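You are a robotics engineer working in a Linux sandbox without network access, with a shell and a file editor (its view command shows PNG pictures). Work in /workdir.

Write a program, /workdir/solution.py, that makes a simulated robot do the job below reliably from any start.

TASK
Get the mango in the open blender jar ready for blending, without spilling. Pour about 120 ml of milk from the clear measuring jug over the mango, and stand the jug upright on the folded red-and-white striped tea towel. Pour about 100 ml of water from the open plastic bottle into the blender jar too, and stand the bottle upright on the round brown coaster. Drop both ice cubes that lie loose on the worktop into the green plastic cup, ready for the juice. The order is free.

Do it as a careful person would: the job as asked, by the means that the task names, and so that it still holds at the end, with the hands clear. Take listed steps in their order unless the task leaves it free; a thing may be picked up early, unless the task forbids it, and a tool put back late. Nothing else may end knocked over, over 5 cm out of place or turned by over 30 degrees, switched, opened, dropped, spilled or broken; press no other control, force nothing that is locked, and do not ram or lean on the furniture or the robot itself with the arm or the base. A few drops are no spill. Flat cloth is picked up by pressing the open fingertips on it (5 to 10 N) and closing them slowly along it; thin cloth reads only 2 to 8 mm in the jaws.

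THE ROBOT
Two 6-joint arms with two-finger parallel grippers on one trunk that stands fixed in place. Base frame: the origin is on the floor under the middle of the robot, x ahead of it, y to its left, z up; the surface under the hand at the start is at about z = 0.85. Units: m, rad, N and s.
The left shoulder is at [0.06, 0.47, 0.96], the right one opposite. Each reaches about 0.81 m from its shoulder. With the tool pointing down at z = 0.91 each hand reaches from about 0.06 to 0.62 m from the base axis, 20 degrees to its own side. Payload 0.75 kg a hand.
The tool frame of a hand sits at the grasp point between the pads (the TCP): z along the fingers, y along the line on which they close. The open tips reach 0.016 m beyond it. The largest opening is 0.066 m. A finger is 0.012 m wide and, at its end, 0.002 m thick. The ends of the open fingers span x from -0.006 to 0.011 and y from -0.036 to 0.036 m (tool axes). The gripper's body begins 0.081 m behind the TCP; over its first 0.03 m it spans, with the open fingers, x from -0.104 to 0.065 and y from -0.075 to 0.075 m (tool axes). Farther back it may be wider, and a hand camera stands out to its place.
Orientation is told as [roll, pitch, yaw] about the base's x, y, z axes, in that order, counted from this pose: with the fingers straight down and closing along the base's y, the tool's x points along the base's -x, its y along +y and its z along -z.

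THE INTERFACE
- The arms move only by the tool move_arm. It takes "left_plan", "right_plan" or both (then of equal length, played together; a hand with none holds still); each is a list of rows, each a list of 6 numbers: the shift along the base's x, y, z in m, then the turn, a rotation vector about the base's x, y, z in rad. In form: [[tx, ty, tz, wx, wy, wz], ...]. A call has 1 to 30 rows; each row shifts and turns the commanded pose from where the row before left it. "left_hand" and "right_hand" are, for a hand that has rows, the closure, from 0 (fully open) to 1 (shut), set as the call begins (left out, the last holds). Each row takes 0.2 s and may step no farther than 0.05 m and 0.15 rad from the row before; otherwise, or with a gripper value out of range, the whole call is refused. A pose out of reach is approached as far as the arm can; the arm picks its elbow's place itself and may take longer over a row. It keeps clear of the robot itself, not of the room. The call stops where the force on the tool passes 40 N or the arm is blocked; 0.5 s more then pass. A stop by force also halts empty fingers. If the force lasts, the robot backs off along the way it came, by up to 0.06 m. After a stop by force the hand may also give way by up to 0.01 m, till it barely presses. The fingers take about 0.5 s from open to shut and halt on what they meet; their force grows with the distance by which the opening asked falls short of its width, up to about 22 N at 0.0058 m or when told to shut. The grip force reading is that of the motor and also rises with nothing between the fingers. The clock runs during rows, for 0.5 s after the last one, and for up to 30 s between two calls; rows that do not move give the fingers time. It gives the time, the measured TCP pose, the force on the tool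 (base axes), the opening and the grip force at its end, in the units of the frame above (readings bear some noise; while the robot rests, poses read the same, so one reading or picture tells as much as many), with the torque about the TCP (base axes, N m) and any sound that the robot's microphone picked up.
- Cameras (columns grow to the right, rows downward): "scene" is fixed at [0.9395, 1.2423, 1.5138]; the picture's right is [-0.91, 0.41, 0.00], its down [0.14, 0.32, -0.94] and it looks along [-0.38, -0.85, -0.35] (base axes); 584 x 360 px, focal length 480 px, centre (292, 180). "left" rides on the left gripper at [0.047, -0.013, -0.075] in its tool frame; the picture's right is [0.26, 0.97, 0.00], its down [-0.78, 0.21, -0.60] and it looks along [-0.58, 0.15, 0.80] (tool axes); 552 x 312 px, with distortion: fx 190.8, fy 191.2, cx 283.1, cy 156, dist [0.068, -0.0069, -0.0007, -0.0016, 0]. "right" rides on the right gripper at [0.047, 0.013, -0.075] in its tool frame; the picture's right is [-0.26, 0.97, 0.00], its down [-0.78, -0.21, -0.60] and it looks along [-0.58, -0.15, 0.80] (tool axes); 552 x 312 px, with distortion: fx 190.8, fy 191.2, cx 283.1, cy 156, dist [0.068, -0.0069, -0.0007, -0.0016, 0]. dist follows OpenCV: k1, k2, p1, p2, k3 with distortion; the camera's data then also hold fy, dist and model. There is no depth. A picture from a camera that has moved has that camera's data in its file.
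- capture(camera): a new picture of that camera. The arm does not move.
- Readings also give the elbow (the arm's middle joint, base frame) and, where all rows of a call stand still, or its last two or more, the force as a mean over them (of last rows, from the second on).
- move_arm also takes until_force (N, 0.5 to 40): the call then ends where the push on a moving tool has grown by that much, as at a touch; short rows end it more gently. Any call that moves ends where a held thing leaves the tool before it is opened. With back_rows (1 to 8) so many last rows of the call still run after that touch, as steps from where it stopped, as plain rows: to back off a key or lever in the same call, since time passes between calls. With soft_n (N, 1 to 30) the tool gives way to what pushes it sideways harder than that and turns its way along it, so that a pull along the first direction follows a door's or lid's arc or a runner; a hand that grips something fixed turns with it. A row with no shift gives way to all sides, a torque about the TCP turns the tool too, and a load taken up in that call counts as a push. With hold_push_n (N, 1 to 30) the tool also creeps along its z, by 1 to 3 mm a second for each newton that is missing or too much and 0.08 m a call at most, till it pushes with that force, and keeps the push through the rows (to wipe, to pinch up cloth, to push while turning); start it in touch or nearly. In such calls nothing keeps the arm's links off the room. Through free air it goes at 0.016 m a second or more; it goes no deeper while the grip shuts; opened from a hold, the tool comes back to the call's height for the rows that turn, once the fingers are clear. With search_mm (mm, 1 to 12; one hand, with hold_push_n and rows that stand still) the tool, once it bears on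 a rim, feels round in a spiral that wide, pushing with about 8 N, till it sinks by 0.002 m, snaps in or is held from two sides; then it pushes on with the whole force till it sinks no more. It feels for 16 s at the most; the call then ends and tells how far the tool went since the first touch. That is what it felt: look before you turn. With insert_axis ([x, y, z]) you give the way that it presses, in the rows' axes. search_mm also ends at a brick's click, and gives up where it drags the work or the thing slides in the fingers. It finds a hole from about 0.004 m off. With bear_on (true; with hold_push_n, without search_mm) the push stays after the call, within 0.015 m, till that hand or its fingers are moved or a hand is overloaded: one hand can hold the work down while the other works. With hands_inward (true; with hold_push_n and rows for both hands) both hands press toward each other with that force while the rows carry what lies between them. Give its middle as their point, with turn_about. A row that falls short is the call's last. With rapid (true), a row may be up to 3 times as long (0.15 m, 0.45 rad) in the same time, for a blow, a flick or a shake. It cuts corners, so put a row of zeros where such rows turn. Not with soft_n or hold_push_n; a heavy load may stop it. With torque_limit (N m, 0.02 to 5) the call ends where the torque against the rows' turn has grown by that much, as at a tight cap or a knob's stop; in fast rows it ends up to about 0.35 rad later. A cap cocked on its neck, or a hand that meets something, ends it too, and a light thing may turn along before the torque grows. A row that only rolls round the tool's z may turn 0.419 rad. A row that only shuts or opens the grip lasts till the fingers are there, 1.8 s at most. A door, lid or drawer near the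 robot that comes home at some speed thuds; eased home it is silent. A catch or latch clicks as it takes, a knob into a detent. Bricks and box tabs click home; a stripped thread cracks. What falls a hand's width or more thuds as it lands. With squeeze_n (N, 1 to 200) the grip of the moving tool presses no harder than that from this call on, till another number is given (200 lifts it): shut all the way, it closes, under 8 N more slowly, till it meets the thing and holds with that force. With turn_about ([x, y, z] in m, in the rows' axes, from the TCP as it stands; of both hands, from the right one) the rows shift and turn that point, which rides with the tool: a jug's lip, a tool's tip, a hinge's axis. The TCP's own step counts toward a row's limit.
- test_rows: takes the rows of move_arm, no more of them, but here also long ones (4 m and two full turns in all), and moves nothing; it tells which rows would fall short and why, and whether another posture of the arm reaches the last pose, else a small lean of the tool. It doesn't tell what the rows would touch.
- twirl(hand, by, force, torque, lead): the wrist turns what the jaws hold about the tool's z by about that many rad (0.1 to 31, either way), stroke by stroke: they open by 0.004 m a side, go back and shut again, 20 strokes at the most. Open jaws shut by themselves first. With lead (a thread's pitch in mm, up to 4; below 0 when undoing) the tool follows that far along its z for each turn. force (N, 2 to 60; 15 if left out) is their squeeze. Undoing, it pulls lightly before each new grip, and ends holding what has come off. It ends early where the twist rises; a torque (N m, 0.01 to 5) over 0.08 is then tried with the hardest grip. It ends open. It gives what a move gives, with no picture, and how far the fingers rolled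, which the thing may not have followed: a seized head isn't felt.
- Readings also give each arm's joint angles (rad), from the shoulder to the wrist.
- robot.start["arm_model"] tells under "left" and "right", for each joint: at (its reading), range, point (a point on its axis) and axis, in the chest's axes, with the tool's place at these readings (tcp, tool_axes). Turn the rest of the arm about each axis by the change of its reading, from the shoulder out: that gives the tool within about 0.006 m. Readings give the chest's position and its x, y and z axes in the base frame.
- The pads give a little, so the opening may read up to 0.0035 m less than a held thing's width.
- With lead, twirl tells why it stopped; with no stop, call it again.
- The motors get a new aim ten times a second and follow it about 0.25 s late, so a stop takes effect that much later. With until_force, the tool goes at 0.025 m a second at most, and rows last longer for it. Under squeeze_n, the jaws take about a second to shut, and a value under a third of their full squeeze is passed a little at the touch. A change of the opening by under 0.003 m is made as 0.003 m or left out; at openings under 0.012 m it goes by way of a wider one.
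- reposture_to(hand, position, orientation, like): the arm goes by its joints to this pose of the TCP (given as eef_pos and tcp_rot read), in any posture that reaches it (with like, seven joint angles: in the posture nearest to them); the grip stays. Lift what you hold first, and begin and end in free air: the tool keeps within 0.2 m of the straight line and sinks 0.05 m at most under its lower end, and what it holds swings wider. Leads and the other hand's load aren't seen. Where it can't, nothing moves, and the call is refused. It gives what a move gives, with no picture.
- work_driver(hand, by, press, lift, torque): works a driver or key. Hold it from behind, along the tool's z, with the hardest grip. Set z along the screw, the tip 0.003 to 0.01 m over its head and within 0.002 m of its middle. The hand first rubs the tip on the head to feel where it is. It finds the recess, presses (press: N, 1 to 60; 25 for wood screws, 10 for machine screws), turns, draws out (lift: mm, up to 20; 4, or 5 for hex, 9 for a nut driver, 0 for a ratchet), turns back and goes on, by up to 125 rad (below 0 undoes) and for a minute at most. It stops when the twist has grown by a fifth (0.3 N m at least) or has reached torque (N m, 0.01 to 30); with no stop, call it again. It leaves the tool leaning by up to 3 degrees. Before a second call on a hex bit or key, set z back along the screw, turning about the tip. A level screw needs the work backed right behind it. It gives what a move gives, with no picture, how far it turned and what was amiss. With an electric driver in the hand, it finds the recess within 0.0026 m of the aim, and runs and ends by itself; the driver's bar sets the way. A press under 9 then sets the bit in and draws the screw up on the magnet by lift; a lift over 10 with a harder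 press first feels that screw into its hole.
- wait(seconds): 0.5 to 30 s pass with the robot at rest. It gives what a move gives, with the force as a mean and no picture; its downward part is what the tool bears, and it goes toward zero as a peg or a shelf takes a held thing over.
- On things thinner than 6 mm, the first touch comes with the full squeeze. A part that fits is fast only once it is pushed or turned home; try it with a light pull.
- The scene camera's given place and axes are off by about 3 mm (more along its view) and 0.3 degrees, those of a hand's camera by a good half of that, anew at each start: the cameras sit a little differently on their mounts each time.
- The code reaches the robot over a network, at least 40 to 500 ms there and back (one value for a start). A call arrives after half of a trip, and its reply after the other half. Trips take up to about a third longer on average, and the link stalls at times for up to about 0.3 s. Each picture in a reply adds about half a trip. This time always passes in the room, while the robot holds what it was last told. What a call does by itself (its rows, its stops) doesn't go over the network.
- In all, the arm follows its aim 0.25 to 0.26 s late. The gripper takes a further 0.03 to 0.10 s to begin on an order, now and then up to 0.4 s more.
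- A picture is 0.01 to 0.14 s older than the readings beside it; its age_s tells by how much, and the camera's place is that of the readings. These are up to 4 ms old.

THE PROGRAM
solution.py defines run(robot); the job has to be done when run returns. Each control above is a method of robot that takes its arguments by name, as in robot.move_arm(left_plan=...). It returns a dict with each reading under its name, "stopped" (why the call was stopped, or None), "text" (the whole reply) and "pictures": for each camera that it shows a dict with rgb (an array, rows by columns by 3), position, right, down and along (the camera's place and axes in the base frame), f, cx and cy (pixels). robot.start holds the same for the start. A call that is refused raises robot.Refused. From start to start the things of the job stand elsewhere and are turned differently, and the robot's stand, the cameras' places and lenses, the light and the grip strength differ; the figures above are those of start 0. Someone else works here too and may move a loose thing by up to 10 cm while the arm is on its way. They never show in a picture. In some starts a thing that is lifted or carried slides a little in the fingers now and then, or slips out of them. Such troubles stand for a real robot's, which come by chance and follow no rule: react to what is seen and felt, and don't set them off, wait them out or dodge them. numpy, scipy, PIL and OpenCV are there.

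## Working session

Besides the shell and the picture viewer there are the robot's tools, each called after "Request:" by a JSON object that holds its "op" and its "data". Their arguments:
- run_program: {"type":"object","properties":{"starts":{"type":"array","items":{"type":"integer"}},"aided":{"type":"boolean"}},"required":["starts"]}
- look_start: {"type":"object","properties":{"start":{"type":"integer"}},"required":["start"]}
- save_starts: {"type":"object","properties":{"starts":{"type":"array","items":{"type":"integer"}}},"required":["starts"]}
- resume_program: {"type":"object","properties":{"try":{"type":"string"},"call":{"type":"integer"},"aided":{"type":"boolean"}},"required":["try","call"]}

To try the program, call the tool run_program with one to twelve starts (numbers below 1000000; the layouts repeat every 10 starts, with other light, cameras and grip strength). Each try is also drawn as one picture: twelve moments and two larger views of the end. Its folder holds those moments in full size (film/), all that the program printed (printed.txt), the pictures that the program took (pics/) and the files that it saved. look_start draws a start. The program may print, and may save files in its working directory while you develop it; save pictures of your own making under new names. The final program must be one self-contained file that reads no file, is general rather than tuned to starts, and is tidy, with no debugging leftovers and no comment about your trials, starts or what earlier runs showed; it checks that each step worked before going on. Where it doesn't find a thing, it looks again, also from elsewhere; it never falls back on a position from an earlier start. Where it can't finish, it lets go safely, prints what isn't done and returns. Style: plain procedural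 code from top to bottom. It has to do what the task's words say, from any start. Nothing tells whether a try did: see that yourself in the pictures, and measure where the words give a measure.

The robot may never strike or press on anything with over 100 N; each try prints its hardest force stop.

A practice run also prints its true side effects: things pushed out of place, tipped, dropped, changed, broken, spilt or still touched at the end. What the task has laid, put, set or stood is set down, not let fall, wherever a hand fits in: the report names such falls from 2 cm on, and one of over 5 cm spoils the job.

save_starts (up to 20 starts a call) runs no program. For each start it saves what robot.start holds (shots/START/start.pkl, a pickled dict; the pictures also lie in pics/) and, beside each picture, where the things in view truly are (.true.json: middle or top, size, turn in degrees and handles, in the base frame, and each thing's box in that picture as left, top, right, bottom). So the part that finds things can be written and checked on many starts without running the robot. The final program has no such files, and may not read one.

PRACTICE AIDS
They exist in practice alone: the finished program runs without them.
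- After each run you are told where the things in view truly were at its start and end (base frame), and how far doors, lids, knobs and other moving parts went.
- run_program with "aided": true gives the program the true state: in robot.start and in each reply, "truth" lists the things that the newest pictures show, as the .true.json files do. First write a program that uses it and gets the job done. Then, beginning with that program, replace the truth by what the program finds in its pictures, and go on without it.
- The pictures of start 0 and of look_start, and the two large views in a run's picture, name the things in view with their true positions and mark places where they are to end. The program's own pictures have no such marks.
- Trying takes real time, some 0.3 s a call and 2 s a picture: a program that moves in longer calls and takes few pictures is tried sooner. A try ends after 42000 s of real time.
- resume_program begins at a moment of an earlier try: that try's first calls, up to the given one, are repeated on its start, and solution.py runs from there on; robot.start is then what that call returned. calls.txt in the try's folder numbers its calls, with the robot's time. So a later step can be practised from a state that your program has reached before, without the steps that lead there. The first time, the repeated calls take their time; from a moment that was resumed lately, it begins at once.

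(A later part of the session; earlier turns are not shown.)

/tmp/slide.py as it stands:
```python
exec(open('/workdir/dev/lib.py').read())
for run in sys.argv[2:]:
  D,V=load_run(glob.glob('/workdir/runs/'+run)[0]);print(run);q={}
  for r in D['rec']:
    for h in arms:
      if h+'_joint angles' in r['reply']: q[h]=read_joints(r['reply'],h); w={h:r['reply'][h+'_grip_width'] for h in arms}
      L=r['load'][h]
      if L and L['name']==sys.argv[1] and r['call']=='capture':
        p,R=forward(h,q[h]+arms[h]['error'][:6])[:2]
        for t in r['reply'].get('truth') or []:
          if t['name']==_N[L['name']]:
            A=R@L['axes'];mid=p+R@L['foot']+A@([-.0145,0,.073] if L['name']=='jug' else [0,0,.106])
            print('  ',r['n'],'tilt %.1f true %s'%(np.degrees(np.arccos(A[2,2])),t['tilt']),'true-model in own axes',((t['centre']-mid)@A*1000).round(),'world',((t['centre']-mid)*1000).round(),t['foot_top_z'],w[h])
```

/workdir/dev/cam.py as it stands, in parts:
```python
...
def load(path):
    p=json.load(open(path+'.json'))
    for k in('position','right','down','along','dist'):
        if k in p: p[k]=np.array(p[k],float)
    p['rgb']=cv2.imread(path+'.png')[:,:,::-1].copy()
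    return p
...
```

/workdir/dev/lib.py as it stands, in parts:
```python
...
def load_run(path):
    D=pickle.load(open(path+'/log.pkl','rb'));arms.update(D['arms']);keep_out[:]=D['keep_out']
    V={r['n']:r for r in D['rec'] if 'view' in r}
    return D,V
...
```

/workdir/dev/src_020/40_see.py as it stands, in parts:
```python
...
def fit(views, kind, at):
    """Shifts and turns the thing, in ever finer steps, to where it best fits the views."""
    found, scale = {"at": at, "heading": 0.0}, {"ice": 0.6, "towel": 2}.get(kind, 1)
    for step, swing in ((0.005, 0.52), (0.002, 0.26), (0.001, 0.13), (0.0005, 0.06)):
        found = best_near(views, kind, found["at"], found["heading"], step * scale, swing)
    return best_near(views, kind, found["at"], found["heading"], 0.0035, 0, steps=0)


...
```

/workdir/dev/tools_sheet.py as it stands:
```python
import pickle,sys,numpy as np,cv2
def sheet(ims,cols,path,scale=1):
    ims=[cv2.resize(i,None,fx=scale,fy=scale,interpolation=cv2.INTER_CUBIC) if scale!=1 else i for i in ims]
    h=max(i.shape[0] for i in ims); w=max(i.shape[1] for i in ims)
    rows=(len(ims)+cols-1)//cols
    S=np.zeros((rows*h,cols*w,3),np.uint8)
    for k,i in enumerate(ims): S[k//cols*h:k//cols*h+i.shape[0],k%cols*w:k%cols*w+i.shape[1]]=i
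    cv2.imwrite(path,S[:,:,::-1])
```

```bash
cd /workdir; export OMP_NUM_THREADS=1 OPENBLAS_NUM_THREADS=1
cat > /tmp/desc.py <<'E'
import pickle,glob,sys,re,numpy as np
for run in sorted(sum([glob.glob('/workdir/runs/'+a) for a in sys.argv[1:]],[])):
  D=pickle.load(open(run+'/log.pkl','rb'));R={r['n']:r for r in D['rec']}
  for m in re.finditer(r'(\d+) +[\d.]+ touch (\w+) (\S+)',open(run+'/log.txt').read()):
    n=int(m[1]);h='left' if 'left_plan' in R[n]['args'] else 'right';k=n
    while R[k]['call']!='capture':k-=1
    k0=k-1;seq=[R[i] for i in range(k0,n+1) if i in R and R[i]['call']!='capture']
    z=[r['reply'][h+'_eef_pos'][2] for r in seq];f=[r['reply'][h+'_force'][2] for r in seq]
    c=[sum(x[2] for x in r['args'].get(h+'_plan',[])) for r in seq]
    print(run[-11:],h[0],m[3],' '.join(('%.0f>'%(1000*c[i]) if abs(c[i]+.004)>1e-6 else '')+'%.1f(%.0f)'%(1000*(z[i]-z[i-1]),f[i]) for i in range(1,len(seq))))
E
python3 /tmp/desc.py '019*' '02[01]*'
```

```text
019_start10 l -0.6 13>11.0(-10) 2>3.8(-8) -31>-19.5(5) -4.1(5) -3.2(4) -3.9(5) -4.4(5) -3.7(5) -4.4(4) -4.2(4) -3.7(4) -4.3(4) -4.2(4) -3.9(4) -4.0(5) -2.1(7) -0.4(12)
019_start10 r 57.0 11>-1.4(-3) 12>3.5(-4) 8>0.9(-7) -23>-0.7(1) -1.4(2) -1.0(2) -2.3(4)
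019_start11 l 23.1 9>7.3(-7) -29>-20.5(4) -3.6(4) -4.1(3) -4.3(3) -3.0(3) -4.5(3) -4.2(4) -1.6(7) -0.7(13)
019_start11 r 9.9 14>7.0(-5) 6>1.2(-5) 5>1.3(-5) -26>-2.9(4) -4.2(4) -3.7(4) -4.6(4) -3.6(5) -4.1(5) -4.5(4) -4.0(4) -2.9(4) -5.9(4) -2.9(3) -3.6(4) -4.1(4) -1.8(6) -2.1(6)
019_start12 l 0.3 4>2.2(-1) 1>0.6(-1) -29>-25.1(3) -3.6(4) -3.7(5) -4.6(4) -3.7(5) -4.0(4) -3.8(4) -3.6(3) -4.5(3) -4.5(4) -4.0(3) -1.9(8) -1.0(13)
019_start12 r -0.4 5>-0.3(2) 5>0.0(-4) 5>-0.8(-9) -25>-7.8(4) -3.7(5) -3.7(4) -4.1(5) -3.7(3) -4.6(4) -3.8(4) -3.8(5) -4.0(4) -3.9(4) -4.2(3) -4.0(4) -4.0(4) -3.9(4) -2.6(5) -1.6(7) -1.4(7) -1.0(10)
019_start13 l 0.9 12>13.3(-6) -30>-20.8(4) -4.0(4) -3.9(2) -3.8(4) -4.3(4) -3.8(4) -4.3(4) -3.9(4) -3.9(5) -3.1(4) -5.0(3) -4.0(3) -3.7(4) -1.4(9)
019_start13 r -0.1 16>1.0(-9) 14>14.1(-10) -29>-9.0(2) -2.0(3) -3.2(2) -3.9(3) -4.4(3) -4.5(2) -3.3(3) -4.3(3) -4.0(2) -3.8(3) -3.5(3) -4.2(4) -4.3(1) -4.3(2) -2.0(4) -2.9(5) -2.3(5) -2.4(6) -1.2(8) -0.7(9)
019_start14 l 0.0 12>11.4(-8) -30>-18.9(5) -4.6(4) -3.6(5) -4.5(5) -3.9(5) -3.5(5) -3.8(5) -4.3(5) -4.4(5) -3.8(5) -3.9(5) -4.0(6) -3.8(4) -3.3(4) -0.3(12)
019_start14 r 2.4 5>-2.2(-1) 8>1.5(-5) 6>1.3(-6) -26>-6.5(5) -4.7(4) -3.2(5) -4.8(6) -3.8(3) -4.0(4) -5.0(5) -3.5(4) -3.9(5) -4.3(6) -3.9(5) -3.8(5) -3.4(6) -1.1(7) -2.5(8) -3.0(8) -2.0(9) -1.3(11)
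019_start15 l 0.1 16>15.0(-10) -29>-14.6(4) -3.9(4) -4.3(3) -3.5(2) -3.9(3) -4.3(3) -4.9(4) -3.8(3) -4.4(3) -4.0(3) -3.3(4) -3.9(4) -3.7(4) -3.2(4) -3.6(5) -0.2(11)
019_start15 r 3.9 7>-0.3(2) 7>-0.7(-4) 8>0.6(-5) -23>-7.4(2) -1.4(3) -0.2(5) -4.6(4) -2.7(5) -4.1(4) -3.9(4) -4.1(6) -3.2(3) -3.9(4) -3.6(3) -4.7(4) -4.5(4) -3.8(5) -4.1(3) -2.0(6) -1.5(6)
019_start15 r 0.4 0>0.0(-2) 0>0.0(-2) 0>0.0(-4) 0>0.0(-2) 0>-13.9(7) 0>-70.0(6) 2>-0.3(4) 3>-0.1(4) 3>0.2(4) -27>-19.2(7) -4.3(7) -3.9(6) -4.2(7) -3.8(7) -4.0(6) -4.0(6) -4.4(8) -3.7(6) -4.9(8) -3.1(7) -5.0(6) -2.6(7) -0.1(10)
019_start16 l -0.2 5>1.1(1) 4>0.6(0) 3>0.5(-2) -27>-16.5(4) -4.0(4) -4.2(3) -3.7(4) -3.6(4) -2.9(4) -5.4(3) -4.2(3) -3.4(4) -4.0(2) -4.2(3) -4.1(4) -3.9(4) -1.6(6) 0.0(9)
019_start16 r 53.9 11>-1.9(-0) 13>-0.3(-6) 13>4.3(-10) -21>-5.7(-4) -0.2(-2) -0.7(-1) 0.0(0)
019_start18 l 1.8 15>13.9(-6) -30>-16.5(4) -3.9(4) -4.9(4) -3.4(5) -4.5(4) -3.6(4) -4.4(4) -4.5(4) -3.5(4) -3.9(4) -4.1(4) -3.6(5) -4.2(4) -4.1(4) -0.7(9) -0.6(13)
019_start18 r 2.1 6>0.1(0) 5>0.7(-2) 5>0.9(-3) -27>-12.8(4) -3.6(5) -4.1(4) -4.6(4) -3.8(4) -3.8(5) -3.9(4) -3.6(5) -4.9(4) -3.5(4) -4.4(4) -1.6(5) -3.4(7) -3.0(7) -2.8(6) -2.0(8) -0.7(10)
019_start19 l -0.1 5>-0.1(-2) 5>1.8(-6) 4>2.5(-7) -28>-16.4(3) -4.1(3) -4.2(4) -4.0(4) -3.5(4) -4.4(4) -3.9(3) -4.7(4) -3.7(4) -3.9(4) -4.3(4) -4.1(2) -3.6(4) -2.7(5) -0.2(11)
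019_start19 r 0.8 6>-0.4(3) 6>0.6(-0) 6>-0.8(-6) -23>-3.1(6) -4.0(6) -4.0(6) -4.1(5) -4.4(6) -3.8(5) -4.9(5) -3.5(5) -4.6(4) -3.7(5) -4.4(5) -2.2(6) -2.4(7) -3.3(7) -3.2(7) -2.5(8) -2.3(9) -0.1(10) -0.3(12)
020_start20 l 0.0 4>1.7(-1) 3>0.5(-2) 2>0.3(-6) -28>-19.3(5) -3.9(4) -3.7(4) -4.9(4) -4.9(4) -2.7(4) -3.5(4) -4.9(4) -3.3(3) -4.1(4) -3.3(4) -4.1(4) -3.3(5) -0.1(11)
020_start20 r 1.8 7>-0.8(0) 7>0.1(-3) 7>-0.4(-6) -22>0.3(5) -4.4(4) -3.9(4) -4.6(4) -3.3(4) -3.8(4) -4.8(4) -3.5(4) -4.5(5) -4.3(5) -3.9(6) -4.5(4) -1.8(6) -1.9(7) -3.3(7) -1.8(8) -2.2(9) -1.3(9) -0.3(11)
020_start21 l -1.1 3>2.1(-5) -28>-19.9(4) -5.2(6) -3.9(4) -3.0(4) -3.3(4) -5.2(4) -3.8(3) -3.4(4) -4.4(3) -4.0(3) -3.8(4) -4.0(4) -2.1(8) -0.1(16)
020_start21 r 4.0 7>0.4(1) 6>-0.3(-4) 7>1.6(-3) -25>-7.3(4) -4.0(4) -3.3(4) -5.2(5) -3.5(4) -4.3(4) -3.0(5) -4.3(4) -4.9(4) -3.3(5) -4.3(3) -3.2(5) -1.5(6) -3.0(6) -2.3(6) -2.1(7) -0.8(10)
020_start22 l 1.2 3>1.0(0) 2>0.6(-1) -29>-25.3(3) -3.6(4) -3.7(2) -3.8(4) -3.9(5) -3.8(3) -4.2(3) -3.8(4) -4.2(3) -4.0(4) -4.3(3) -1.5(9) -0.7(12)
020_start22 r 3.2 6>1.1(-1) 6>0.5(-4) 5>0.9(-5) -27>-9.9(5) -4.4(5) -3.8(5) -3.7(4) -4.6(5) -4.3(4) -3.4(4) -4.5(4) -4.1(4) -4.4(5) -3.8(4) -2.5(4) -2.2(6) -4.4(6) -3.4(6) -1.2(6) -0.4(10)
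020_start23 l 1.0 4>3.6(-6) -29>-19.5(4) -2.9(2) -4.4(2) -4.2(4) -4.1(4) -3.5(2) -4.0(4) -3.8(4) -4.5(4) -3.4(3) -3.9(4) -4.6(3) -3.5(4) -2.0(7) -0.5(12)
020_start23 r -1.7 8>2.0(-0) 6>0.3(-6) 6>0.4(-6) -25>-7.3(3) -3.7(3) -3.5(3) -4.4(3) -3.4(4) -4.5(3) -4.6(4) -3.7(3) -3.9(4) -3.7(4) -3.8(3) -4.9(4) -3.5(4) -4.0(4) -1.8(4) -2.3(5) -1.4(6) -1.8(8) -0.8(9)
020_start24 l -0.6 4>4.1(-7) -30>-20.0(4) -3.8(4) -3.9(5) -3.9(3) -4.9(5) -3.5(4) -4.1(4) -3.5(6) -4.3(5) -3.6(5) -4.0(5) -4.3(4) -3.6(4) -3.0(7) -0.3(12)
020_start24 r 3.4 6>1.7(0) 4>0.0(-3) 5>-0.3(-7) -25>-11.8(4) -3.7(4) -4.1(4) -3.2(4) -4.1(4) -3.6(4) -4.5(3) -4.0(4) -3.5(5) -4.8(4) -2.6(5) -3.5(6) -3.2(6) -3.0(5) -1.7(8) -0.3(10)
020_start25 l -0.1 7>6.0(-8) -29>-16.5(4) -4.3(4) -4.2(3) -3.4(3) -4.5(4) -3.5(4) -4.1(4) -3.8(5) -5.0(3) -2.9(3) -4.0(4) -2.9(3) -4.8(3) -4.3(5) -0.8(8) -0.7(12)
020_start25 r 1.9 8>1.8(2) 6>-0.2(-0) 6>-0.1(-2) -25>-8.3(3) -2.1(5) -2.4(5) -4.5(4) -4.4(5) -3.1(4) -4.7(5) -3.1(5) -4.5(5) -4.6(3) -3.2(4) -4.2(5) -4.2(5) -3.6(6) -3.2(5) -1.3(7) -1.0(7)
020_start26 l -0.2 5>-2.2(-1) 7>1.2(-5) 6>0.3(-11) -25>-4.1(3) -3.6(3) -3.8(4) -5.0(4) -4.1(4) -4.7(3) -3.5(4) -4.2(3) -3.7(3) -3.7(4) -3.8(4) -4.2(4) -3.3(4) -5.7(3) -4.3(2) -1.7(5) 0.0(9)
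020_start26 r 53.8 11>0.5(0) 10>-1.6(-4) 12>2.8(-9) -20>-1.8(-2) -1.6(-0) -1.6(-1) -2.4(1) 0.6(2)
020_start27 l 2.6 6>4.9(-9) -29>-16.5(4) -4.4(4) -3.9(3) -3.7(4) -4.3(4) -3.7(5) -4.6(4) -3.4(4) -3.7(4) -4.5(4) -4.2(5) -3.6(4) -4.8(3) -0.7(8) -0.4(14)
020_start27 r 3.1 6>-0.7(2) 7>-1.3(-3) 8>-0.6(-6) -21>-0.5(4) -1.1(4) -4.1(5) -4.0(4) -3.4(5) -4.2(3) -4.1(4) -4.3(4) -3.2(4) -4.3(3) -4.6(6) -5.0(5) -2.6(4) -4.0(4) -1.3(6) -2.4(6) -3.7(6) -1.2(8) -0.1(9)
020_start28 l 1.0 7>4.8(-7) 2>1.1(-11) -30>-14.7(4) -4.9(3) -3.0(4) -4.6(4) -4.5(4) -3.7(4) -3.5(4) -3.9(3) -4.2(4) -3.0(4) -4.2(2) -4.4(4) -4.8(3) -3.3(2) -3.7(3) -0.4(8) -0.1(13)
020_start28 r 0.4 -30>-23.2(5) -4.2(2) -3.0(4) -4.1(4) -4.4(5) -2.6(4) -3.9(4) -3.9(4) -5.1(4) -4.0(5) -2.3(5) -2.4(6) -3.2(6) -3.7(7) -0.7(9) -0.2(11)
020_start29 l 0.6 3>-0.2(1) 3>1.1(1) -28>-22.9(3) -4.3(3) -3.4(3) -4.5(4) -4.0(4) -4.3(4) -3.3(4) -5.3(4) -4.1(2) -3.4(4) -4.3(3) -3.1(5) 0.2(10)
020_start29 r 4.4 5>-0.3(0) 6>1.3(-2) 5>-1.1(-4) -24>-7.3(5) -4.9(4) -3.5(4) -4.3(4) -3.1(5) -3.9(5) -4.3(5) -3.9(5) -3.4(5) -1.7(6) -3.7(6) -4.1(7) -3.8(6) -3.3(8) -2.7(8) 0.0(10)
021_start30 l 1.4 3>-0.4(1) 3>1.2(-3) 2>0.5(-4) -28>-22.1(4) -3.2(4) -3.8(5) -3.9(5) -4.1(5) -4.3(4) -3.6(4) -3.9(5) -4.1(5) -3.4(4) -3.9(4) -4.8(4) -0.9(10)
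021_start30 r 2.7 8>1.0(-0) 7>-2.0(-5) 9>2.3(-6) -23>-1.4(5) -4.1(5) -4.6(5) -3.2(4) -3.8(5) -4.0(5) -4.7(4) -4.0(5) -3.6(5) -5.0(4) -3.6(4) -3.6(4) -3.0(6) -2.2(6) -2.6(6) -2.1(8) -3.6(7) 0.1(10)
021_start31 l 4.5 2>-0.1(2) 2>0.9(-1) -29>-25.0(4) -4.6(3) -4.2(5) -3.9(3) -3.9(4) -3.9(4) -3.8(4) -4.5(4) -3.0(4) -4.6(3) -4.1(4) -0.3(11)
021_start31 r 4.3 5>0.6(1) 5>-0.2(-2) 5>0.3(-2) -25>-10.7(5) -3.5(4) -3.7(4) -4.7(6) -4.1(4) -3.7(5) -4.0(4) -3.4(4) -5.2(4) -3.7(5) -3.7(5) -2.6(5) -2.3(6) -3.6(7) 0.2(8) -0.4(10)
021_start32 l 41.3 3>1.6(2) -29>-26.9(6) 0.0(10) -0.1(15) -0.3(22)
021_start32 r 3.5 5>-1.2(0) 7>-0.9(-7) 8>2.0(-9) -26>-5.7(4) -2.6(4) -4.3(4) -4.0(5) -3.1(4) -4.7(4) -3.7(4) -4.0(4) -4.0(4) -4.1(4) -4.2(4) -4.0(4) -4.0(4) -2.6(5) -2.5(6) -3.6(6) -1.5(7) -0.3(10)
021_start33 l 2.0 4>2.7(-6) -29>-17.8(3) -4.4(4) -3.0(4) -4.6(3) -3.8(3) -3.7(3) -3.8(4) -3.9(4) -4.8(4) -4.6(4) -2.3(4) -4.4(4) -4.3(4) -2.0(7) -0.4(12)
021_start33 r -0.5 7>0.5(-1) 7>2.3(-3) 5>2.2(-7) -28>-12.9(4) -4.7(4) -3.4(4) -2.8(3) -4.7(4) -4.3(3) -4.9(3) -3.4(3) -4.2(3) -4.1(3) -4.4(3) -4.0(3) -2.5(5) -1.6(4) -2.7(6) -2.1(5) -1.4(9) -0.9(10)
021_start34 l -1.3 4>3.9(-9) -30>-20.3(5) -4.1(5) -3.8(4) -3.9(5) -3.8(4) -4.3(4) -3.8(4) -4.4(4) -3.9(5) -3.8(5) -3.9(4) -3.7(5) -4.4(6) -3.0(6) -0.8(11)
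021_start34 r 0.5 8>3.6(-2) 4>1.2(-3) 3>-0.8(-6) -27>-9.4(5) -3.9(4) -4.8(4) -3.2(4) -4.7(5) -3.5(5) -4.5(5) -4.2(6) -3.7(4) -4.2(4) -3.9(5) -2.6(5) -1.3(6) -2.9(6) -2.6(7) -3.0(8) -3.1(8) -0.1(9)
021_start35 l 0.3 7>6.2(-8) -30>-16.9(4) -3.9(3) -4.4(4) -4.1(4) -3.7(3) -4.5(4) -3.8(4) -2.9(4) -4.3(4) -4.1(4) -3.1(3) -3.9(4) -3.9(4) -4.3(3) -1.3(8) -0.5(12)
021_start35 r 50.8 6>-1.0(1) 7>-1.0(-2) 8>-0.2(-6) -22>-5.7(2) -2.2(2) -0.4(4) -2.1(5)
021_start36 l 0.2 5>1.8(0) 3>0.0(-2) 3>0.5(-4) -26>-15.6(3) -3.9(3) -4.8(5) -3.4(4) -4.0(4) -3.2(3) -4.4(3) -4.4(4) -4.1(4) -4.5(4) -3.7(4) -3.9(2) -2.8(3) -2.8(4) 0.0(9)
021_start36 r 54.5 10>0.2(-1) 11>-0.3(-6) 11>1.7(-8) -21>-3.8(-1) -0.7(0) -2.1(1) 0.6(2)
021_start37 l 0.1 6>4.7(-9) -29>-17.0(4) -3.5(4) -4.8(4) -3.6(4) -2.8(5) -4.2(4) -4.0(4) -3.5(4) -5.0(4) -3.4(4) -5.4(4) -3.5(4) -4.7(4) -2.6(6) -0.2(10)
021_start37 r 4.8 8>-0.4(-2) 8>0.7(-5) 7>0.3(-8) -22>1.8(4) -4.4(3) -4.5(4) -4.4(4) -4.8(4) -3.3(4) -3.6(4) -4.3(4) -4.5(4) -3.0(5) -3.8(4) -4.4(5) -2.4(4) -2.2(5) -3.1(6) -2.7(6) -2.2(7) -1.8(8) -0.8(10)
021_start38 l 1.4 8>6.7(-9) -30>-15.8(4) -4.7(3) -3.2(4) -4.6(4) -3.6(3) -4.5(3) -4.4(3) -3.3(4) -4.3(4) -4.0(4) -3.2(4) -4.6(3) -4.2(4) -3.8(3) -2.0(6) -0.1(11)
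021_start38 r 0.4 -30>-22.0(4) -3.7(5) -3.6(4) -3.7(4) -4.4(4) -4.0(4) -3.5(5) -3.7(5) -4.2(4) -4.0(4) -3.1(4) -1.5(6) -3.9(6) -4.6(7) -0.2(9) -0.5(13)
021_start39 l 0.4 4>-0.1(-0) 4>1.3(-2) 3>0.9(-3) -28>-20.9(3) -4.2(4) -3.9(3) -3.6(3) -3.7(3) -4.9(2) -3.9(3) -4.8(2) -4.0(2) -3.0(2) -3.8(3) -4.4(2) -1.6(5) -0.4(10)
021_start39 r -0.1 6>-1.3(-1) 8>1.6(-2) 6>0.3(-4) -24>-4.5(5) -4.5(4) -4.2(5) -3.4(5) -4.4(4) -4.4(5) -3.8(4) -3.0(4) -4.4(5) -4.7(4) -3.8(4) -2.4(6) -2.3(6) -4.3(6) -2.9(7) -2.6(7) -2.6(8) -0.1(9)
```

```bash
cd /workdir; export OMP_NUM_THREADS=1 OPENBLAS_NUM_THREADS=1; python3 /tmp/slide.py bottle 019_start11 | cut -c1-130; python3 /tmp/slide.py jug 019_start11 | cut -c1-130; for s in 10 12 13 14 15 16 18 19; do for k in bottle jug; do python3 /tmp/slide.py $k 019_start$s | sed -n '2p;$p' | cut -c1-75 | tr '\n' ' '; echo $k $s; done; done;  for s in 20 21 22 23 24 25 26 27 28 29; do for k in bottle jug; do python3 /tmp/slide.py $k 020_start$s | sed -n '2p;$p' | cut -c1-75 | tr '\n' ' '; echo $k $s; done; done
```

```text
019_start11
   50 tilt 10.7 true 10 true-model in own axes [ -6.  -3. -26.] world [-12.   0. -24.] [1.059, 1.285] 0.0534
   52 tilt 10.7 true 10 true-model in own axes [ -6.  -3. -26.] world [-12.   0. -24.] [1.059, 1.285] 0.0534
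   53 tilt 10.7 true 10 true-model in own axes [ -6.  -3. -26.] world [-12.   0. -24.] [1.059, 1.285] 0.0534
   55 tilt 67.4 true 67 true-model in own axes [  0.   0. -30.] world [-27.   0. -12.] [1.066, 1.231] 0.0534
   57 tilt 70.6 true 70 true-model in own axes [  0.   1. -30.] world [-28.   0. -10.] [1.068, 1.225] 0.0534
   59 tilt 72.2 true 72 true-model in own axes [  1.   0. -29.] world [-27.   0. -10.] [1.072, 1.224] 0.0534
   61 tilt 74.2 true 74 true-model in own axes [  1.  -0. -30.] world [-29.  -1.  -9.] [1.073, 1.218] 0.0534
   63 tilt 75.6 true 75 true-model in own axes [  1.  -0. -30.] world [-29.  -1.  -8.] [1.074, 1.215] 0.0534
   65 tilt 78.6 true 78 true-model in own axes [  2.   0. -30.] world [-29.  -0.  -8.] [1.08, 1.211] 0.0534
   67 tilt 79.2 true 79 true-model in own axes [  1.  -0. -30.] world [-30.  -0.  -7.] [1.081, 1.21] 0.0534
   69 tilt 81.7 true 81 true-model in own axes [  2.   0. -30.] world [-29.  -1.  -6.] [1.084, 1.205] 0.0534
   71 tilt 83.6 true 83 true-model in own axes [  2.   1. -30.] world [-29.   0.  -6.] [1.087, 1.201] 0.0534
   73 tilt 85.9 true 86 true-model in own axes [  3.   1. -30.] world [-30.  -0.  -5.] [1.084, 1.19] 0.0534
   75 tilt 88.0 true 88 true-model in own axes [  3.   1. -30.] world [-30.  -0.  -4.] [1.087, 1.185] 0.0534
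   77 tilt 89.6 true 89 true-model in own axes [  3.   1. -29.] world [-29.  -0.  -3.] [1.089, 1.181] 0.0534
   79 tilt 90.3 true 90 true-model in own axes [  4.   2. -29.] world [-29.   1.  -4.] [1.089, 1.18] 0.0534
   81 tilt 90.2 true 90 true-model in own axes [  3.   2. -29.] world [-29.   1.  -3.] [1.089, 1.18] 0.0534
   83 tilt 90.2 true 90 true-model in own axes [  3.   2. -29.] world [-29.   1.  -3.] [1.089, 1.18] 0.0534
   85 tilt 90.2 true 90 true-model in own axes [  3.   2. -29.] world [-29.   1.  -3.] [1.089, 1.179] 0.0534
   87 tilt 90.8 true 90 true-model in own axes [  3.   1. -29.] world [-29.   0.  -3.] [1.087, 1.179] 0.0534
   89 tilt 83.6 true 83 true-model in own axes [  2.   1. -29.] world [-29.   0.  -5.] [1.072, 1.186] 0.0534
   92 tilt 11.2 true 11 true-model in own axes [ -5.  -2. -26.] world [-10.   0. -24.] [1.061, 1.287] 0.0534
   99 tilt 1.7 true 3 true-model in own axes [-10.  -4. -23.] world [-11.  -1. -22.] [0.893, 1.109] 0.0534
019_start11
   137 tilt 11.2 true 17 true-model in own axes [ -6.   2. -11.] world [-8.  3. -9.] [1.057, 1.251] 0.009
   139 tilt 11.2 true 17 true-model in own axes [ -6.   2. -11.] world [-8.  3. -9.] [1.057, 1.251] 0.009
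   140 tilt 11.2 true 17 true-model in own axes [ -6.   2. -11.] world [-8.  3. -9.] [1.057, 1.251] 0.009
   142 tilt 45.7 true 51 true-model in own axes [ -5.   1. -13.] world [-11.   5.  -5.] [1.013, 1.258] 0.009
   144 tilt 49.2 true 55 true-model in own axes [ -5.   2. -13.] world [-12.   5.  -4.] [1.016, 1.261] 0.0086
   146 tilt 52.9 true 59 true-model in own axes [ -5.   1. -13.] world [-12.   4.  -4.] [1.02, 1.263] 0.0086
   148 tilt 56.4 true 62 true-model in own axes [ -4.   0. -13.] world [-12.   4.  -4.] [1.027, 1.268] 0.0086
   150 tilt 59.8 true 65 true-model in own axes [ -5.   1. -14.] world [-14.   5.  -3.] [1.031, 1.27] 0.0086
   152 tilt 63.7 true 69 true-model in own axes [ -3.   0. -14.] world [-13.   4.  -3.] [1.036, 1.271] 0.0086
   154 tilt 67.1 true 72 true-model in own axes [ -3.  -1. -12.] world [-12.   3.  -2.] [1.042, 1.273] 0.0086
   156 tilt 67.9 true 72 true-model in own axes [ -3.   0. -13.] world [-13.   4.  -2.] [1.043, 1.272] 0.0086
   158 tilt 67.9 true 72 true-model in own axes [ -3.  -1. -13.] world [-13.   3.  -2.] [1.043, 1.272] 0.0086
   160 tilt 69.9 true 74 true-model in own axes [ -3.  -0. -12.] world [-12.   3.  -1.] [1.046, 1.273] 0.0086
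   162 tilt 69.9 true 74 true-model in own axes [ -3.  -1. -11.] world [-12.   3.  -1.] [1.045, 1.272] 0.0086
   164 tilt 70.4 true 75 true-model in own axes [ -4.  -0. -12.] world [-12.   3.  -1.] [1.047, 1.273] 0.0083
   166 tilt 70.4 true 75 true-model in own axes [ -4.  -0. -12.] world [-12.   3.  -1.] [1.047, 1.273] 0.0083
   168 tilt 70.4 true 75 true-model in own axes [ -4.  -1. -12.] world [-13.   3.  -1.] [1.049, 1.275] 0.0083
   170 tilt 71.3 true 75 true-model in own axes [ -3.  -1. -11.] world [-12.   3.  -1.] [1.049, 1.273] 0.0083
   172 tilt 71.5 true 75 true-model in own axes [ -3.  -1. -11.] world [-11.   2.  -1.] [1.048, 1.272] 0.0083
   174 tilt 63.2 true 66 true-model in own axes [-4. -1. -9.] world [-10.   1.  -1.] [1.025, 1.26] 0.0083
   176 tilt 10.4 true 14 true-model in own axes [-5. -1. -7.] world [-7. -0. -6.] [1.068, 1.252] 0.0083
   183 tilt 1.0 true 4 true-model in own axes [-5. -1. -9.] world [-4.  2. -9.] [0.913, 1.073] 0.0083
   185 tilt 1.0 true 4 true-model in own axes [-5. -1. -9.] world [-4.  2. -9.] [0.913, 1.073] 0.0083
   187 tilt 1.0 true 4 true-model in own axes [-5. -1. -9.] world [-4.  2. -9.] [0.912, 1.073] 0.0083
   195 tilt 1.6 true 5 true-model in own axes [-5. -1. -9.] world [-5.  2. -9.] [0.904, 1.064] 0.0083
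   56 tilt 10.2 true 10 true-model in own axes [-5. -0.  1.] world [-4. -3.    103 tilt 2.2 true 2 true-model in own axes [-4.  4.  1.] world [-3. -5.  bottle 10
   155 tilt 10.8 true 18 true-model in own axes [ -2.  -4. -12.] world [ -5    202 tilt 1.4 true 5 true-model in own axes [ -1. -11. -10.] world [-11.  jug 10
   55 tilt 10.4 true 10 true-model in own axes [-2. 12. -1.] world [-9.  8.    109 tilt 0.8 true 2 true-model in own axes [-11.   2.   0.] world [-7.   bottle 12
   157 tilt 10.9 true 13 true-model in own axes [-5.  6. -6.] world [-5.  7    204 tilt 1.0 true 3 true-model in own axes [-5. 10. -4.] world [-1. 11.  jug 12
   54 tilt 10.5 true 10 true-model in own axes [ 6. -0.  1.] world [4. 3. 2    106 tilt 2.0 true 1 true-model in own axes [ 5. -6.  0.] world [6. 5. 0. bottle 13
   158 tilt 11.3 true 18 true-model in own axes [ -4.  -7. -10.] world [ 9.    270 tilt 2.7 true 8 true-model in own axes [-2. -7. -8.] world [ 4. -6.  jug 13
   54 tilt 10.3 true 10 true-model in own axes [-2.  1.  0.] world [-2. -1.    97 tilt 2.0 true 3 true-model in own axes [1. 2. 1.] world [-2.  1.  1.] bottle 14
   144 tilt 10.9 true 15 true-model in own axes [-3.  1. -5.] world [-4.  3    197 tilt 0.6 true 5 true-model in own axes [ -6. -10.  -8.] world [-11.  jug 14
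   53 tilt 10.6 true 11 true-model in own axes [-6. -2.  2.] world [-5. -3.    97 tilt 2.4 true 3 true-model in own axes [-7. -0.  1.] world [-2. -7.   bottle 15
   145 tilt 11.1 true 13 true-model in own axes [-5. -3. -3.] world [ 6. -3    189 tilt 1.2 true 3 true-model in own axes [-5. -4. -3.] world [ 3. -6.  jug 15
   47 tilt 11.2 true 11 true-model in own axes [-7.  4.  0.] world [-5.  6.    96 tilt 0.8 true 1 true-model in own axes [-7.  4.  1.] world [-5.  6.   bottle 16
   143 tilt 10.8 true 14 true-model in own axes [ -9.   6. -11.] world [-8.    191 tilt 1.1 true 4 true-model in own axes [-8.  5. -6.] world [ 3.  8.  jug 16
   85 tilt 10.5 true 10 true-model in own axes [ 5. -1.  1.] world [5. 0. 1    132 tilt 2.5 true 2 true-model in own axes [ 1. -8. -0.] world [ 8. -0.  bottle 18
   180 tilt 10.9 true 16 true-model in own axes [-10.  -7.  -7.] world [11.    229 tilt 1.0 true 6 true-model in own axes [ -5. -10.  -8.] world [  7.  jug 18
   48 tilt 11.3 true 11 true-model in own axes [-4.  8. -1.] world [-4.  8.    102 tilt 1.0 true 1 true-model in own axes [-7. 12. -0.] world [-10.   9 bottle 19
   154 tilt 10.7 true 16 true-model in own axes [ -9.   9. -10.] world [-9.    214 tilt 1.1 true 5 true-model in own axes [-13.   5.  -7.] world [-0. 1 jug 19
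   54 tilt 9.8 true 10 true-model in own axes [-9. -0. -0.] world [-8. -5.     99 tilt 0.9 true 1 true-model in own axes [-7.  5. -0.] world [-2. -8. - bottle 20
   146 tilt 10.8 true 17 true-model in own axes [-6.  1. -9.] world [-8.  3    191 tilt 1.0 true 6 true-model in own axes [-7.  1. -9.] world [-5.  5.  jug 20
   50 tilt 10.2 true 10 true-model in own axes [-13.  -1.   1.] world [-13.    103 tilt 0.6 true 1 true-model in own axes [-12.   7.   1.] world [-12.  bottle 21
   147 tilt 11.2 true 17 true-model in own axes [-6.  3. -8.] world [-7.  5    189 tilt 1.2 true 5 true-model in own axes [-5.  2. -9.] world [-2.  5.  jug 21
   55 tilt 10.2 true 10 true-model in own axes [-0.  8. -1.] world [-6.  6.    105 tilt 0.8 true 3 true-model in own axes [-9.  1. -1.] world [-6.  7.  bottle 22
   152 tilt 10.7 true 18 true-model in own axes [ -3.  10. -12.] world [ -3    195 tilt 1.1 true 7 true-model in own axes [ -3.   8. -10.] world [ -0.  jug 22
   52 tilt 10.2 true 10 true-model in own axes [ 6. -1.  1.] world [5. 2. 2    97 tilt 0.8 true 0 true-model in own axes [ 5. -6. -0.] world [ 6.  5. - bottle 23
   150 tilt 10.8 true 15 true-model in own axes [-5. -6. -5.] world [ 8. -4    192 tilt 1.6 true 4 true-model in own axes [-0. -6. -4.] world [ 5. -3.  jug 23
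   57 tilt 10.1 true 11 true-model in own axes [-1.  5. -0.] world [-5.  3.    100 tilt 0.6 true 6 true-model in own axes [2. 7. 2.] world [-7.  2.  2. bottle 24
   147 tilt 10.7 true 17 true-model in own axes [ -3.   5. -11.] world [ -4    193 tilt 1.4 true 7 true-model in own axes [ -6.   1. -11.] world [ -5.  jug 24
   51 tilt 10.3 true 10 true-model in own axes [-3. -2.  1.] world [-3. -2.    98 tilt 1.0 true 3 true-model in own axes [-5. -1.  1.] world [-1. -5.   bottle 25
   144 tilt 10.9 true 14 true-model in own axes [-4. -2. -5.] world [ 5. -3    188 tilt 1.3 true 3 true-model in own axes [-5. -5. -3.] world [ 3. -6.  jug 25
   47 tilt 10.5 true 11 true-model in own axes [-9.  3.  0.] world [-8.  6.    94 tilt 0.8 true 1 true-model in own axes [-9.  2.  2.] world [-8.  5.   bottle 26
   143 tilt 10.7 true 14 true-model in own axes [-9.  5. -9.] world [-8.  8    187 tilt 1.3 true 2 true-model in own axes [-6.  0. -2.] world [-1.  6.  jug 26
   49 tilt 10.5 true 10 true-model in own axes [-1. -2.  2.] world [-1. -2.    97 tilt 0.9 true 1 true-model in own axes [-6. -3.  1.] world [-0. -7.   bottle 27
   147 tilt 10.6 true 17 true-model in own axes [ 1.  3. -9.] world [ 0.  3    195 tilt 1.2 true 5 true-model in own axes [ 3. -2. -9.] world [ 1. -3.  jug 27
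   51 tilt 10.3 true 10 true-model in own axes [4. 0. 1.] world [4. 1. 1.]     93 tilt 1.2 true 1 true-model in own axes [ 2. -8. -0.] world [ 8.  0. - bottle 28
   146 tilt 10.8 true 17 true-model in own axes [-4. -5. -9.] world [ 7. -2    191 tilt 0.4 true 4 true-model in own axes [ 2. -8. -5.] world [ 8. -3.  jug 28
   47 tilt 10.3 true 10 true-model in own axes [ 1.  9. -2.] world [-1.  9.    98 tilt 0.6 true 1 true-model in own axes [-3. 12.  0.] world [-8.  9.   bottle 29
   148 tilt 10.6 true 18 true-model in own axes [-10.   3. -16.] world [-12    196 tilt 1.2 true 8 true-model in own axes [-13.  -0. -13.] world [ -3.  jug 29
```

```bash
cd /workdir; export OMP_NUM_THREADS=1 OPENBLAS_NUM_THREADS=1; sed -n '/grip left 0 ->/,/touch/p' runs/021_start32/log.txt | cut -c1-120; python3 - <<'E'
exec(open('/workdir/dev/lib.py').read())
D,V=load_run('/workdir/runs/021_start32')
for r in D['rec']:
    if 44<=r['n']<=125 and 'left_eef_pos' in r['reply'] and (r['n']<62 or r['n']>100):
        q=r['reply']; print(r['n'],r['call'],q['time_s'],q['left_eef_pos'],q['left_grip_width'],q['left_grip_force'],q['left_force'],q['left_moment'],q.get('stopped'))
print(sorted(V))
print([ (r['n'],r['reply'].get('text')) for r in D['rec'] if r['n'] in (108,)])
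E
```

```text
 46   81.9 grip left 0 -> 0.054 31.6
 50   87.7 REFUSED reposture_to it found no way there; nothing moved
 53   91.9 left -> the jar cost 0.80 gap 0.019 [ 0.8  0.3  1.3  2.2 -0.7 -2.3] cpu 0.1
 54   93.9 right -> a view of the jar cost 0.22 gap 0.108 [ 0.9  0.1  1.2 -0.1  1.4  0.2] cpu 0.0
 55   93.9 in place? jar True 0.68[no truth] 0.68[no truth] 0.25[no truth] 0.25[no truth]
 56   96.2 right -> a view of the level cost 2.40 gap 0.029 [ 1.4  0.7  1.  -0.9  1.5  1.6] cpu 0.0
 57   96.2 in place? jar True 0.86[no truth] 0.86[no truth] 0.44[no truth] 0.16[no truth]
 58   96.2 level 113.8 [('10.2', [])]
 60  103.4 level 113.8 [('66.9', [])]
 62  105.7 level 113.8 [('69.9', [])]
 64  108.1 level 113.8 [('72.3', [])]
 66  110.4 level 113.8 [('73.7', [])]
 68  112.8 level 113.8 [('75.7', [])]
 70  115.1 level 113.8 [('78.2', [])]
 72  117.5 level 113.8 [('79.8', [])]
 74  119.8 level 113.8 [('82.6', [])]
 76  122.4 level 113.9 [('83.7', [])]
 78  124.7 level 114.0 [('86.3', [])]
 80  127.1 level 115.2 [('87.5', [])]
 82  129.4 level 121.4 [('90.7', [])]
 84  131.4 level 126.7 [('90.8', [])]
 86  133.3 level 129.0 [('90.9', [])]
 88  135.3 level 130.9 [('90.8', [])]
 90  138.8 level 131.1 [('82.0', [])]
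 92  141.2 level 131.2 [('89.2', [])]
 94  143.2 level 131.5 [('91.2', [])]
 96  145.2 level 132.6 [('91.5', [])]
 98  148.7 level 133.1 [('83.1', [])]
101  156.6 level 133.0 [('10.6', [])]
104  161.1 right -> its rest cost 0.00 gap 0.000 [ 0.  -0.3  1.6 -0.1  1.9 -0. ] cpu 0.1
106  162.8 REFUSED reposture_to it found no way there; nothing moved
107  162.8 REFUSED reposture_to it found no way there; nothing moved
110  165.7 REFUSED reposture_to it found no way there; nothing moved
113  170.4 left -> the coaster cost 0.60 gap 0.036 [-0.2  0.1  2.2  1.1  1.6 -2.3] cpu 0.2
116  175.2 right -> a view of the coaster cost 1.23 gap 0.074 [ 1.1  0.7  1.1  0.3  0.6 -0.4] cpu 0.1
117  175.2 in place? coaster True 0.99[no truth] 0.99[no truth] 0.99[no truth] 0.54[no truth]
122  181.8 touch True 41.3 mm above plan [('1.6', [])]
44 move_arm 78.6 [0.4408, 0.1544, 0.9449] 0.0659 0.1 [1.8, -1.8, 6.1] [0.38, 0.13, 0.14] None
45 move_arm 79.9 [0.4385, 0.1541, 0.9311] 0.0659 0.0 [-1.0, -0.6, 6.1] [0.36, 0.08, 0.21] None
46 move_arm 81.9 [0.4374, 0.1536, 0.9299] 0.054 31.6 [-1.1, -1.4, 5.1] [0.34, 0.1, 0.26] None
47 move_arm 83.8 [0.4348, 0.155, 0.9461] 0.054 31.7 [-1.3, 1.9, -14.4] [-0.46, -0.09, -0.13] None
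48 move_arm 85.6 [0.4367, 0.1516, 0.9685] 0.0546 31.7 [4.1, -2.0, -10.2] [0.34, 0.08, 0.24] None
49 reposture_to 87.7 [0.4346, 0.1508, 1.0258] 0.0546 32.0 [-0.1, -0.4, -12.3] [-0.28, -0.02, -0.26] None
51 reposture_to 89.2 [0.4961, 0.129, 1.0733] 0.0546 31.8 [-10.2, 10.9, 0.0] [-0.17, -0.03, -0.24] None
52 reposture_to 90.6 [0.515, 0.112, 1.1169] 0.0546 31.7 [-9.7, 12.9, -5.6] [-0.21, -0.1, -0.23] None
53 reposture_to 91.9 [0.5419, 0.0974, 1.1697] 0.0546 31.7 [-13.0, 15.3, -10.2] [-0.16, -0.24, -0.23] None
54 reposture_to 93.9 [0.5419, 0.0973, 1.1697] 0.0546 31.6 [-13.2, 14.8, -10.5] [-0.2, -0.25, -0.29] None
56 reposture_to 96.2 [0.5419, 0.0972, 1.1698] 0.0546 31.7 [-12.5, 14.9, -11.0] [-0.17, -0.29, -0.28] None
59 move_arm 103.4 [0.552, 0.1236, 1.1394] 0.0546 32.2 [7.2, -7.4, 1.5] [-0.31, 0.15, -0.02] None
61 move_arm 105.7 [0.5529, 0.1308, 1.1434] 0.0546 31.6 [5.3, -5.8, 1.9] [-0.32, 0.22, -0.38] None
102 reposture_to 158.3 [0.5422, 0.095, 1.1792] 0.0545 30.8 [-0.2, -1.9, -9.1] [0.13, -0.02, 0.18] None
103 reposture_to 159.7 [0.5422, 0.095, 1.1792] 0.0545 31.1 [-0.2, -0.6, -9.3] [0.16, 0.01, 0.16] None
104 reposture_to 161.1 [0.5422, 0.095, 1.1792] 0.0545 31.2 [0.1, -1.9, -8.4] [0.17, 0.03, 0.22] None
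105 reposture_to 162.8 [0.4649, 0.153, 1.1703] 0.0545 31.1 [12.3, -12.5, 3.4] [-0.17, -0.01, -0.13] None
108 reposture_to 164.4 [0.4935, 0.1638, 1.1714] 0.0539 29.6 [12.1, -13.0, 1.8] [0.07, 0.13, 0.32] None
109 reposture_to 165.7 [0.4965, 0.1764, 1.1616] 0.0539 29.5 [12.9, -11.7, -2.7] [0.04, 0.04, 0.32] None
111 reposture_to 167.1 [0.4784, 0.1908, 1.1274] 0.0539 29.4 [14.3, -9.8, -0.5] [0.11, -0.05, 0.3] None
112 reposture_to 168.4 [0.4361, 0.2161, 1.0849] 0.0539 29.2 [15.2, -7.0, -2.3] [-0.03, -0.14, 0.37] None
113 reposture_to 170.4 [0.3335, 0.3399, 1.0026] 0.0539 29.4 [1.3, -0.7, 2.7] [0.11, -0.1, 0.36] None
114 reposture_to 172.0 [0.3328, 0.3404, 1.0019] 0.0539 29.2 [3.5, -1.7, 3.2] [0.15, -0.12, 0.37] None
115 reposture_to 173.5 [0.3328, 0.3405, 1.0019] 0.0539 29.4 [3.1, -1.2, 2.4] [0.16, -0.12, 0.39] None
116 reposture_to 175.2 [0.3328, 0.3405, 1.0019] 0.0539 29.2 [2.2, -1.8, 2.3] [0.16, -0.1, 0.35] None
118 move_arm 176.6 [0.3309, 0.3401, 1.0035] 0.0539 29.6 [-1.8, -1.6, 1.5] [0.32, -0.1, 0.23] None
119 move_arm 178.5 [0.3316, 0.3405, 0.9766] 0.0539 29.8 [1.8, -0.9, 6.4] [0.2, 0.14, -0.01] None
120 move_arm 179.6 [0.3319, 0.34, 0.9766] 0.0539 29.4 [3.9, 0.8, 10.5] [0.01, 0.22, -0.28] None
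121 move_arm 180.7 [0.3324, 0.3389, 0.9765] 0.0539 29.6 [1.9, 1.0, 15.4] [0.08, 0.34, -0.21] None
122 move_arm 181.8 [0.3328, 0.3378, 0.9762] 0.054 30.6 [-1.5, -1.3, 22.0] [0.27, 0.44, -0.18] None
123 move_arm 184.3 [0.3329, 0.3377, 0.9762] 0.0659 0.1 [-0.8, 0.0, 1.8] [0.2, 0.0, 0.06] None
124 move_arm 188.4 [0.333, 0.3414, 1.0749] 0.0659 0.0 [-3.7, -1.5, -7.4] [0.17, -0.25, 0.32] None
125 move_arm 191.7 [0.3452, 0.4254, 1.1116] 0.0659 0.2 [-11.4, -7.4, -4.0] [0.1, -0.17, 0.4] None
[2, 4, 6, 8, 10, 12, 14, 16, 19, 21, 23, 25, 27, 29, 31, 33, 36, 38, 55, 57, 58, 60, 62, 64, 66, 68, 70, 72, 74, 76, 78, 80, 82, 84, 86, 88, 90, 92, 94, 96, 98, 101, 117, 131, 134, 140, 154, 156, 157, 159, 161, 163, 165, 167, 169, 171, 173, 175, 177, 179, 181, 183, 185, 187, 189, 197, 227, 229, 231, 233, 235, 250, 263, 265, 267, 269, 282, 299]
[(108, 'time_s: 164.4\nleft_eef_pos: [0.4935, 0.1638, 1.1714]\nleft_tcp_rot: [0.546, -1.26, -0.939]\nleft_force: [12.1, -13.0, 1.8]\nleft_moment: [0.07, 0.13, 0.32]\nleft_grip_width: 0.0539\nleft_grip_force: 29.6\nleft_joint angles: [0.749, -0.035, 0.0, 1.733, 1.96, -0.396, -2.053]\nleft_elbow: [0.0961, 0.4359, 1.262]\nright_eef_pos: [0.3004, -0.4694, 1.1589]\nright_tcp_rot: [-0.002, -0.006, 0.0]\nright_force: [11.4, 0.4, 7.4]\nright_moment: [-0.05, -0.4, -0.08]\nright_grip_width: 0.0659\nright_grip_force: 0.0\nright_joint angles: [0.003, -0.342, 0.0, 1.587, -0.002, 1.892, 0.002]\nright_elbow: [0.0153, -0.4701, 1.2629]\nchest position: [-0.0, 0.0, 0.9602]\nchest axes: [[1.0, 0.0, 0.0], [0.0, 1.0, 0.0], [0.0, 0.0, 1.0]]')]
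```

```bash
cd /workdir; export OMP_NUM_THREADS=1 OPENBLAS_NUM_THREADS=1
for d in runs/021*; do echo == $d; grep -E "place\? .* False|recognise .* False|STOPPED|SOUND" $d/log.txt | grep -v "recognise jug . False \[no truth\] of 0.[01]" | sed 's/\[no truth\]*//g' | cut -c1-120; done; sed -n '100,135p' runs/021_start32/calls.txt | cut -c1-150
python3 - <<'E'
exec(open('/workdir/dev/lib.py').read())
for run in ('021_start35','020_start25'):
  D,V=load_run('/workdir/runs/'+run);R={r['n']:r for r in D['rec']}
  for n in sorted(V):
    if 148<n<186:
        f=fit([V[n]['view']],'jar',V[n]['things']['jar']['at']);q=R[n-1]['reply'];T=[(t['centre'],t['yaw']) for t in V[n]['reply'].get('truth') or [] if t['name']=='blender jar']
        print(n,(f['at'][:2]*1000).round(1),q.get('right_eef_pos'),T)
E
```

```text
== runs/021_start30
249  372.1 SOUND thud
== runs/021_start31
233  358.2 SOUND thud
== runs/021_start32
231  336.2 recognise ice cube 2 1 False  of 0.48 0.81 0.74 0.69
255  371.3 SOUND thud
== runs/021_start33
129  194.6 recognise jug 1 False  of 0.87 0.87 0.25 0.00
== runs/021_start34
== runs/021_start35
== runs/021_start36
== runs/021_start37
249  402.7 SOUND thud
== runs/021_start38
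120  191.3 recognise jug 1 False  of 0.76 0.76 0.18 0.11
122  194.1 recognise jug 2 False  of 0.62 0.62 0.12 0.06
235  359.2 SOUND thud
== runs/021_start39
241  339.8 SOUND thud
100 156.8 s capture
101 158.3 s reposture_to
102 159.7 s reposture_to
103 161.1 s reposture_to
104 162.8 s reposture_to
105 164.4 s reposture_to
106 165.7 s reposture_to
107 167.1 s reposture_to
108 168.4 s reposture_to
109 170.4 s reposture_to
110 172.0 s reposture_to
111 173.5 s reposture_to
112 175.2 s reposture_to
113 175.4 s capture
114 176.6 s move_arm
115 178.5 s move_arm
116 179.6 s move_arm
117 180.7 s move_arm
118 181.8 s move_arm
119 184.3 s move_arm
120 188.4 s move_arm
121 191.7 s move_arm
122 193.1 s move_arm
123 194.7 s reposture_to
124 196.2 s reposture_to
125 197.7 s reposture_to
126 199.3 s reposture_to
127 199.4 s capture
128 201.8 s reposture_to
129 203.6 s reposture_to
130 203.8 s capture
131 205.7 s reposture_to
132 207.9 s reposture_to
133 209.6 s reposture_to
134 210.9 s reposture_to
135 212.2 s reposture_to
149 [474.5   7.5] [0.6195, -0.2114, 1.1951] []
150 [474.5   7.5] None []
152 [474.5   7.5] [0.5748, -0.1423, 1.194] []
154 [474.5   7.5] [0.5573, -0.1277, 1.2089] []
156 [474.5   7.5] [0.5578, -0.1304, 1.2166] []
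158 [474.5   7.5] [0.5541, -0.1277, 1.2271] []
160 [474.5   7.5] [0.5474, -0.1231, 1.2319] []
162 [474.5   7.5] [0.543, -0.1179, 1.2384] []
164 [474.5   7.5] [0.5377, -0.1139, 1.2468] []
166 [474.5   7.5] [0.5316, -0.1093, 1.2512] []
168 [474.5   7.5] [0.5303, -0.1013, 1.2435] []
170 [474.5   7.5] [0.5283, -0.0994, 1.2442] []
172 [474.5   7.5] [0.5274, -0.0983, 1.2445] []
174 [474.5   7.5] [0.5275, -0.0981, 1.2442] []
176 [475.    7.5] [0.5257, -0.096, 1.247] []
178 [474.5   7.5] [0.5249, -0.0942, 1.2463] []
180 [474.5   7.5] [0.5247, -0.0933, 1.2474] []
182 [475.   7.] [0.539, -0.1074, 1.2284] []
184 [474.5   7.5] [0.6145, -0.2087, 1.2156] []
149 [476.   4.] [0.5742, -0.1428, 1.1942] [([0.48, -0.024, 0.966], -90.0)]
151 [476.   4.] [0.5589, -0.1311, 1.2076] [([0.48, -0.024, 0.966], -90.0)]
153 [476.   4.] [0.5576, -0.1345, 1.2201] [([0.48, -0.024, 0.966], -90.0)]
155 [476.   4.] [0.5521, -0.1283, 1.2272] [([0.48, -0.024, 0.966], -90.0)]
157 [476.   4.] [0.548, -0.1262, 1.2322] [([0.48, -0.024, 0.966], -90.0)]
159 [476.   4.] [0.5437, -0.121, 1.2403] [([0.48, -0.024, 0.966], -90.0)]
161 [476.    4.5] [0.5369, -0.1156, 1.2448] [([0.48, -0.024, 0.966], -90.0)]
163 [476.   4.] [0.5312, -0.1108, 1.25] [([0.48, -0.024, 0.966], -90.0)]
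165 [476.   4.] [0.5297, -0.1089, 1.2487] [([0.48, -0.024, 0.966], -90.0)]
167 [476.   4.] [0.5314, -0.1045, 1.2408] [([0.48, -0.024, 0.966], -90.0)]
169 [476.   4.] [0.5314, -0.1045, 1.2407] [([0.48, -0.024, 0.966], -90.0)]
171 [476.5   4. ] [0.5308, -0.104, 1.2441] [([0.48, -0.024, 0.966], -90.0)]
173 [476.5   4. ] [0.5298, -0.1026, 1.2424] [([0.48, -0.024, 0.966], -90.0)]
175 [476.5   4. ] [0.529, -0.1011, 1.2431] [([0.48, -0.024, 0.966], -90.0)]
177 [476.5   4. ] [0.5289, -0.101, 1.2431] [([0.48, -0.024, 0.966], -90.0)]
179 [476.5   4. ] [0.5289, -0.101, 1.2431] [([0.48, -0.024, 0.966], -90.0)]
181 [476.5   4. ] [0.5418, -0.1142, 1.2279] [([0.48, -0.024, 0.966], -90.0)]
183 [476.5   4. ] [0.6126, -0.2126, 1.2246] [([0.48, -0.024, 0.966], -90.0)]
```

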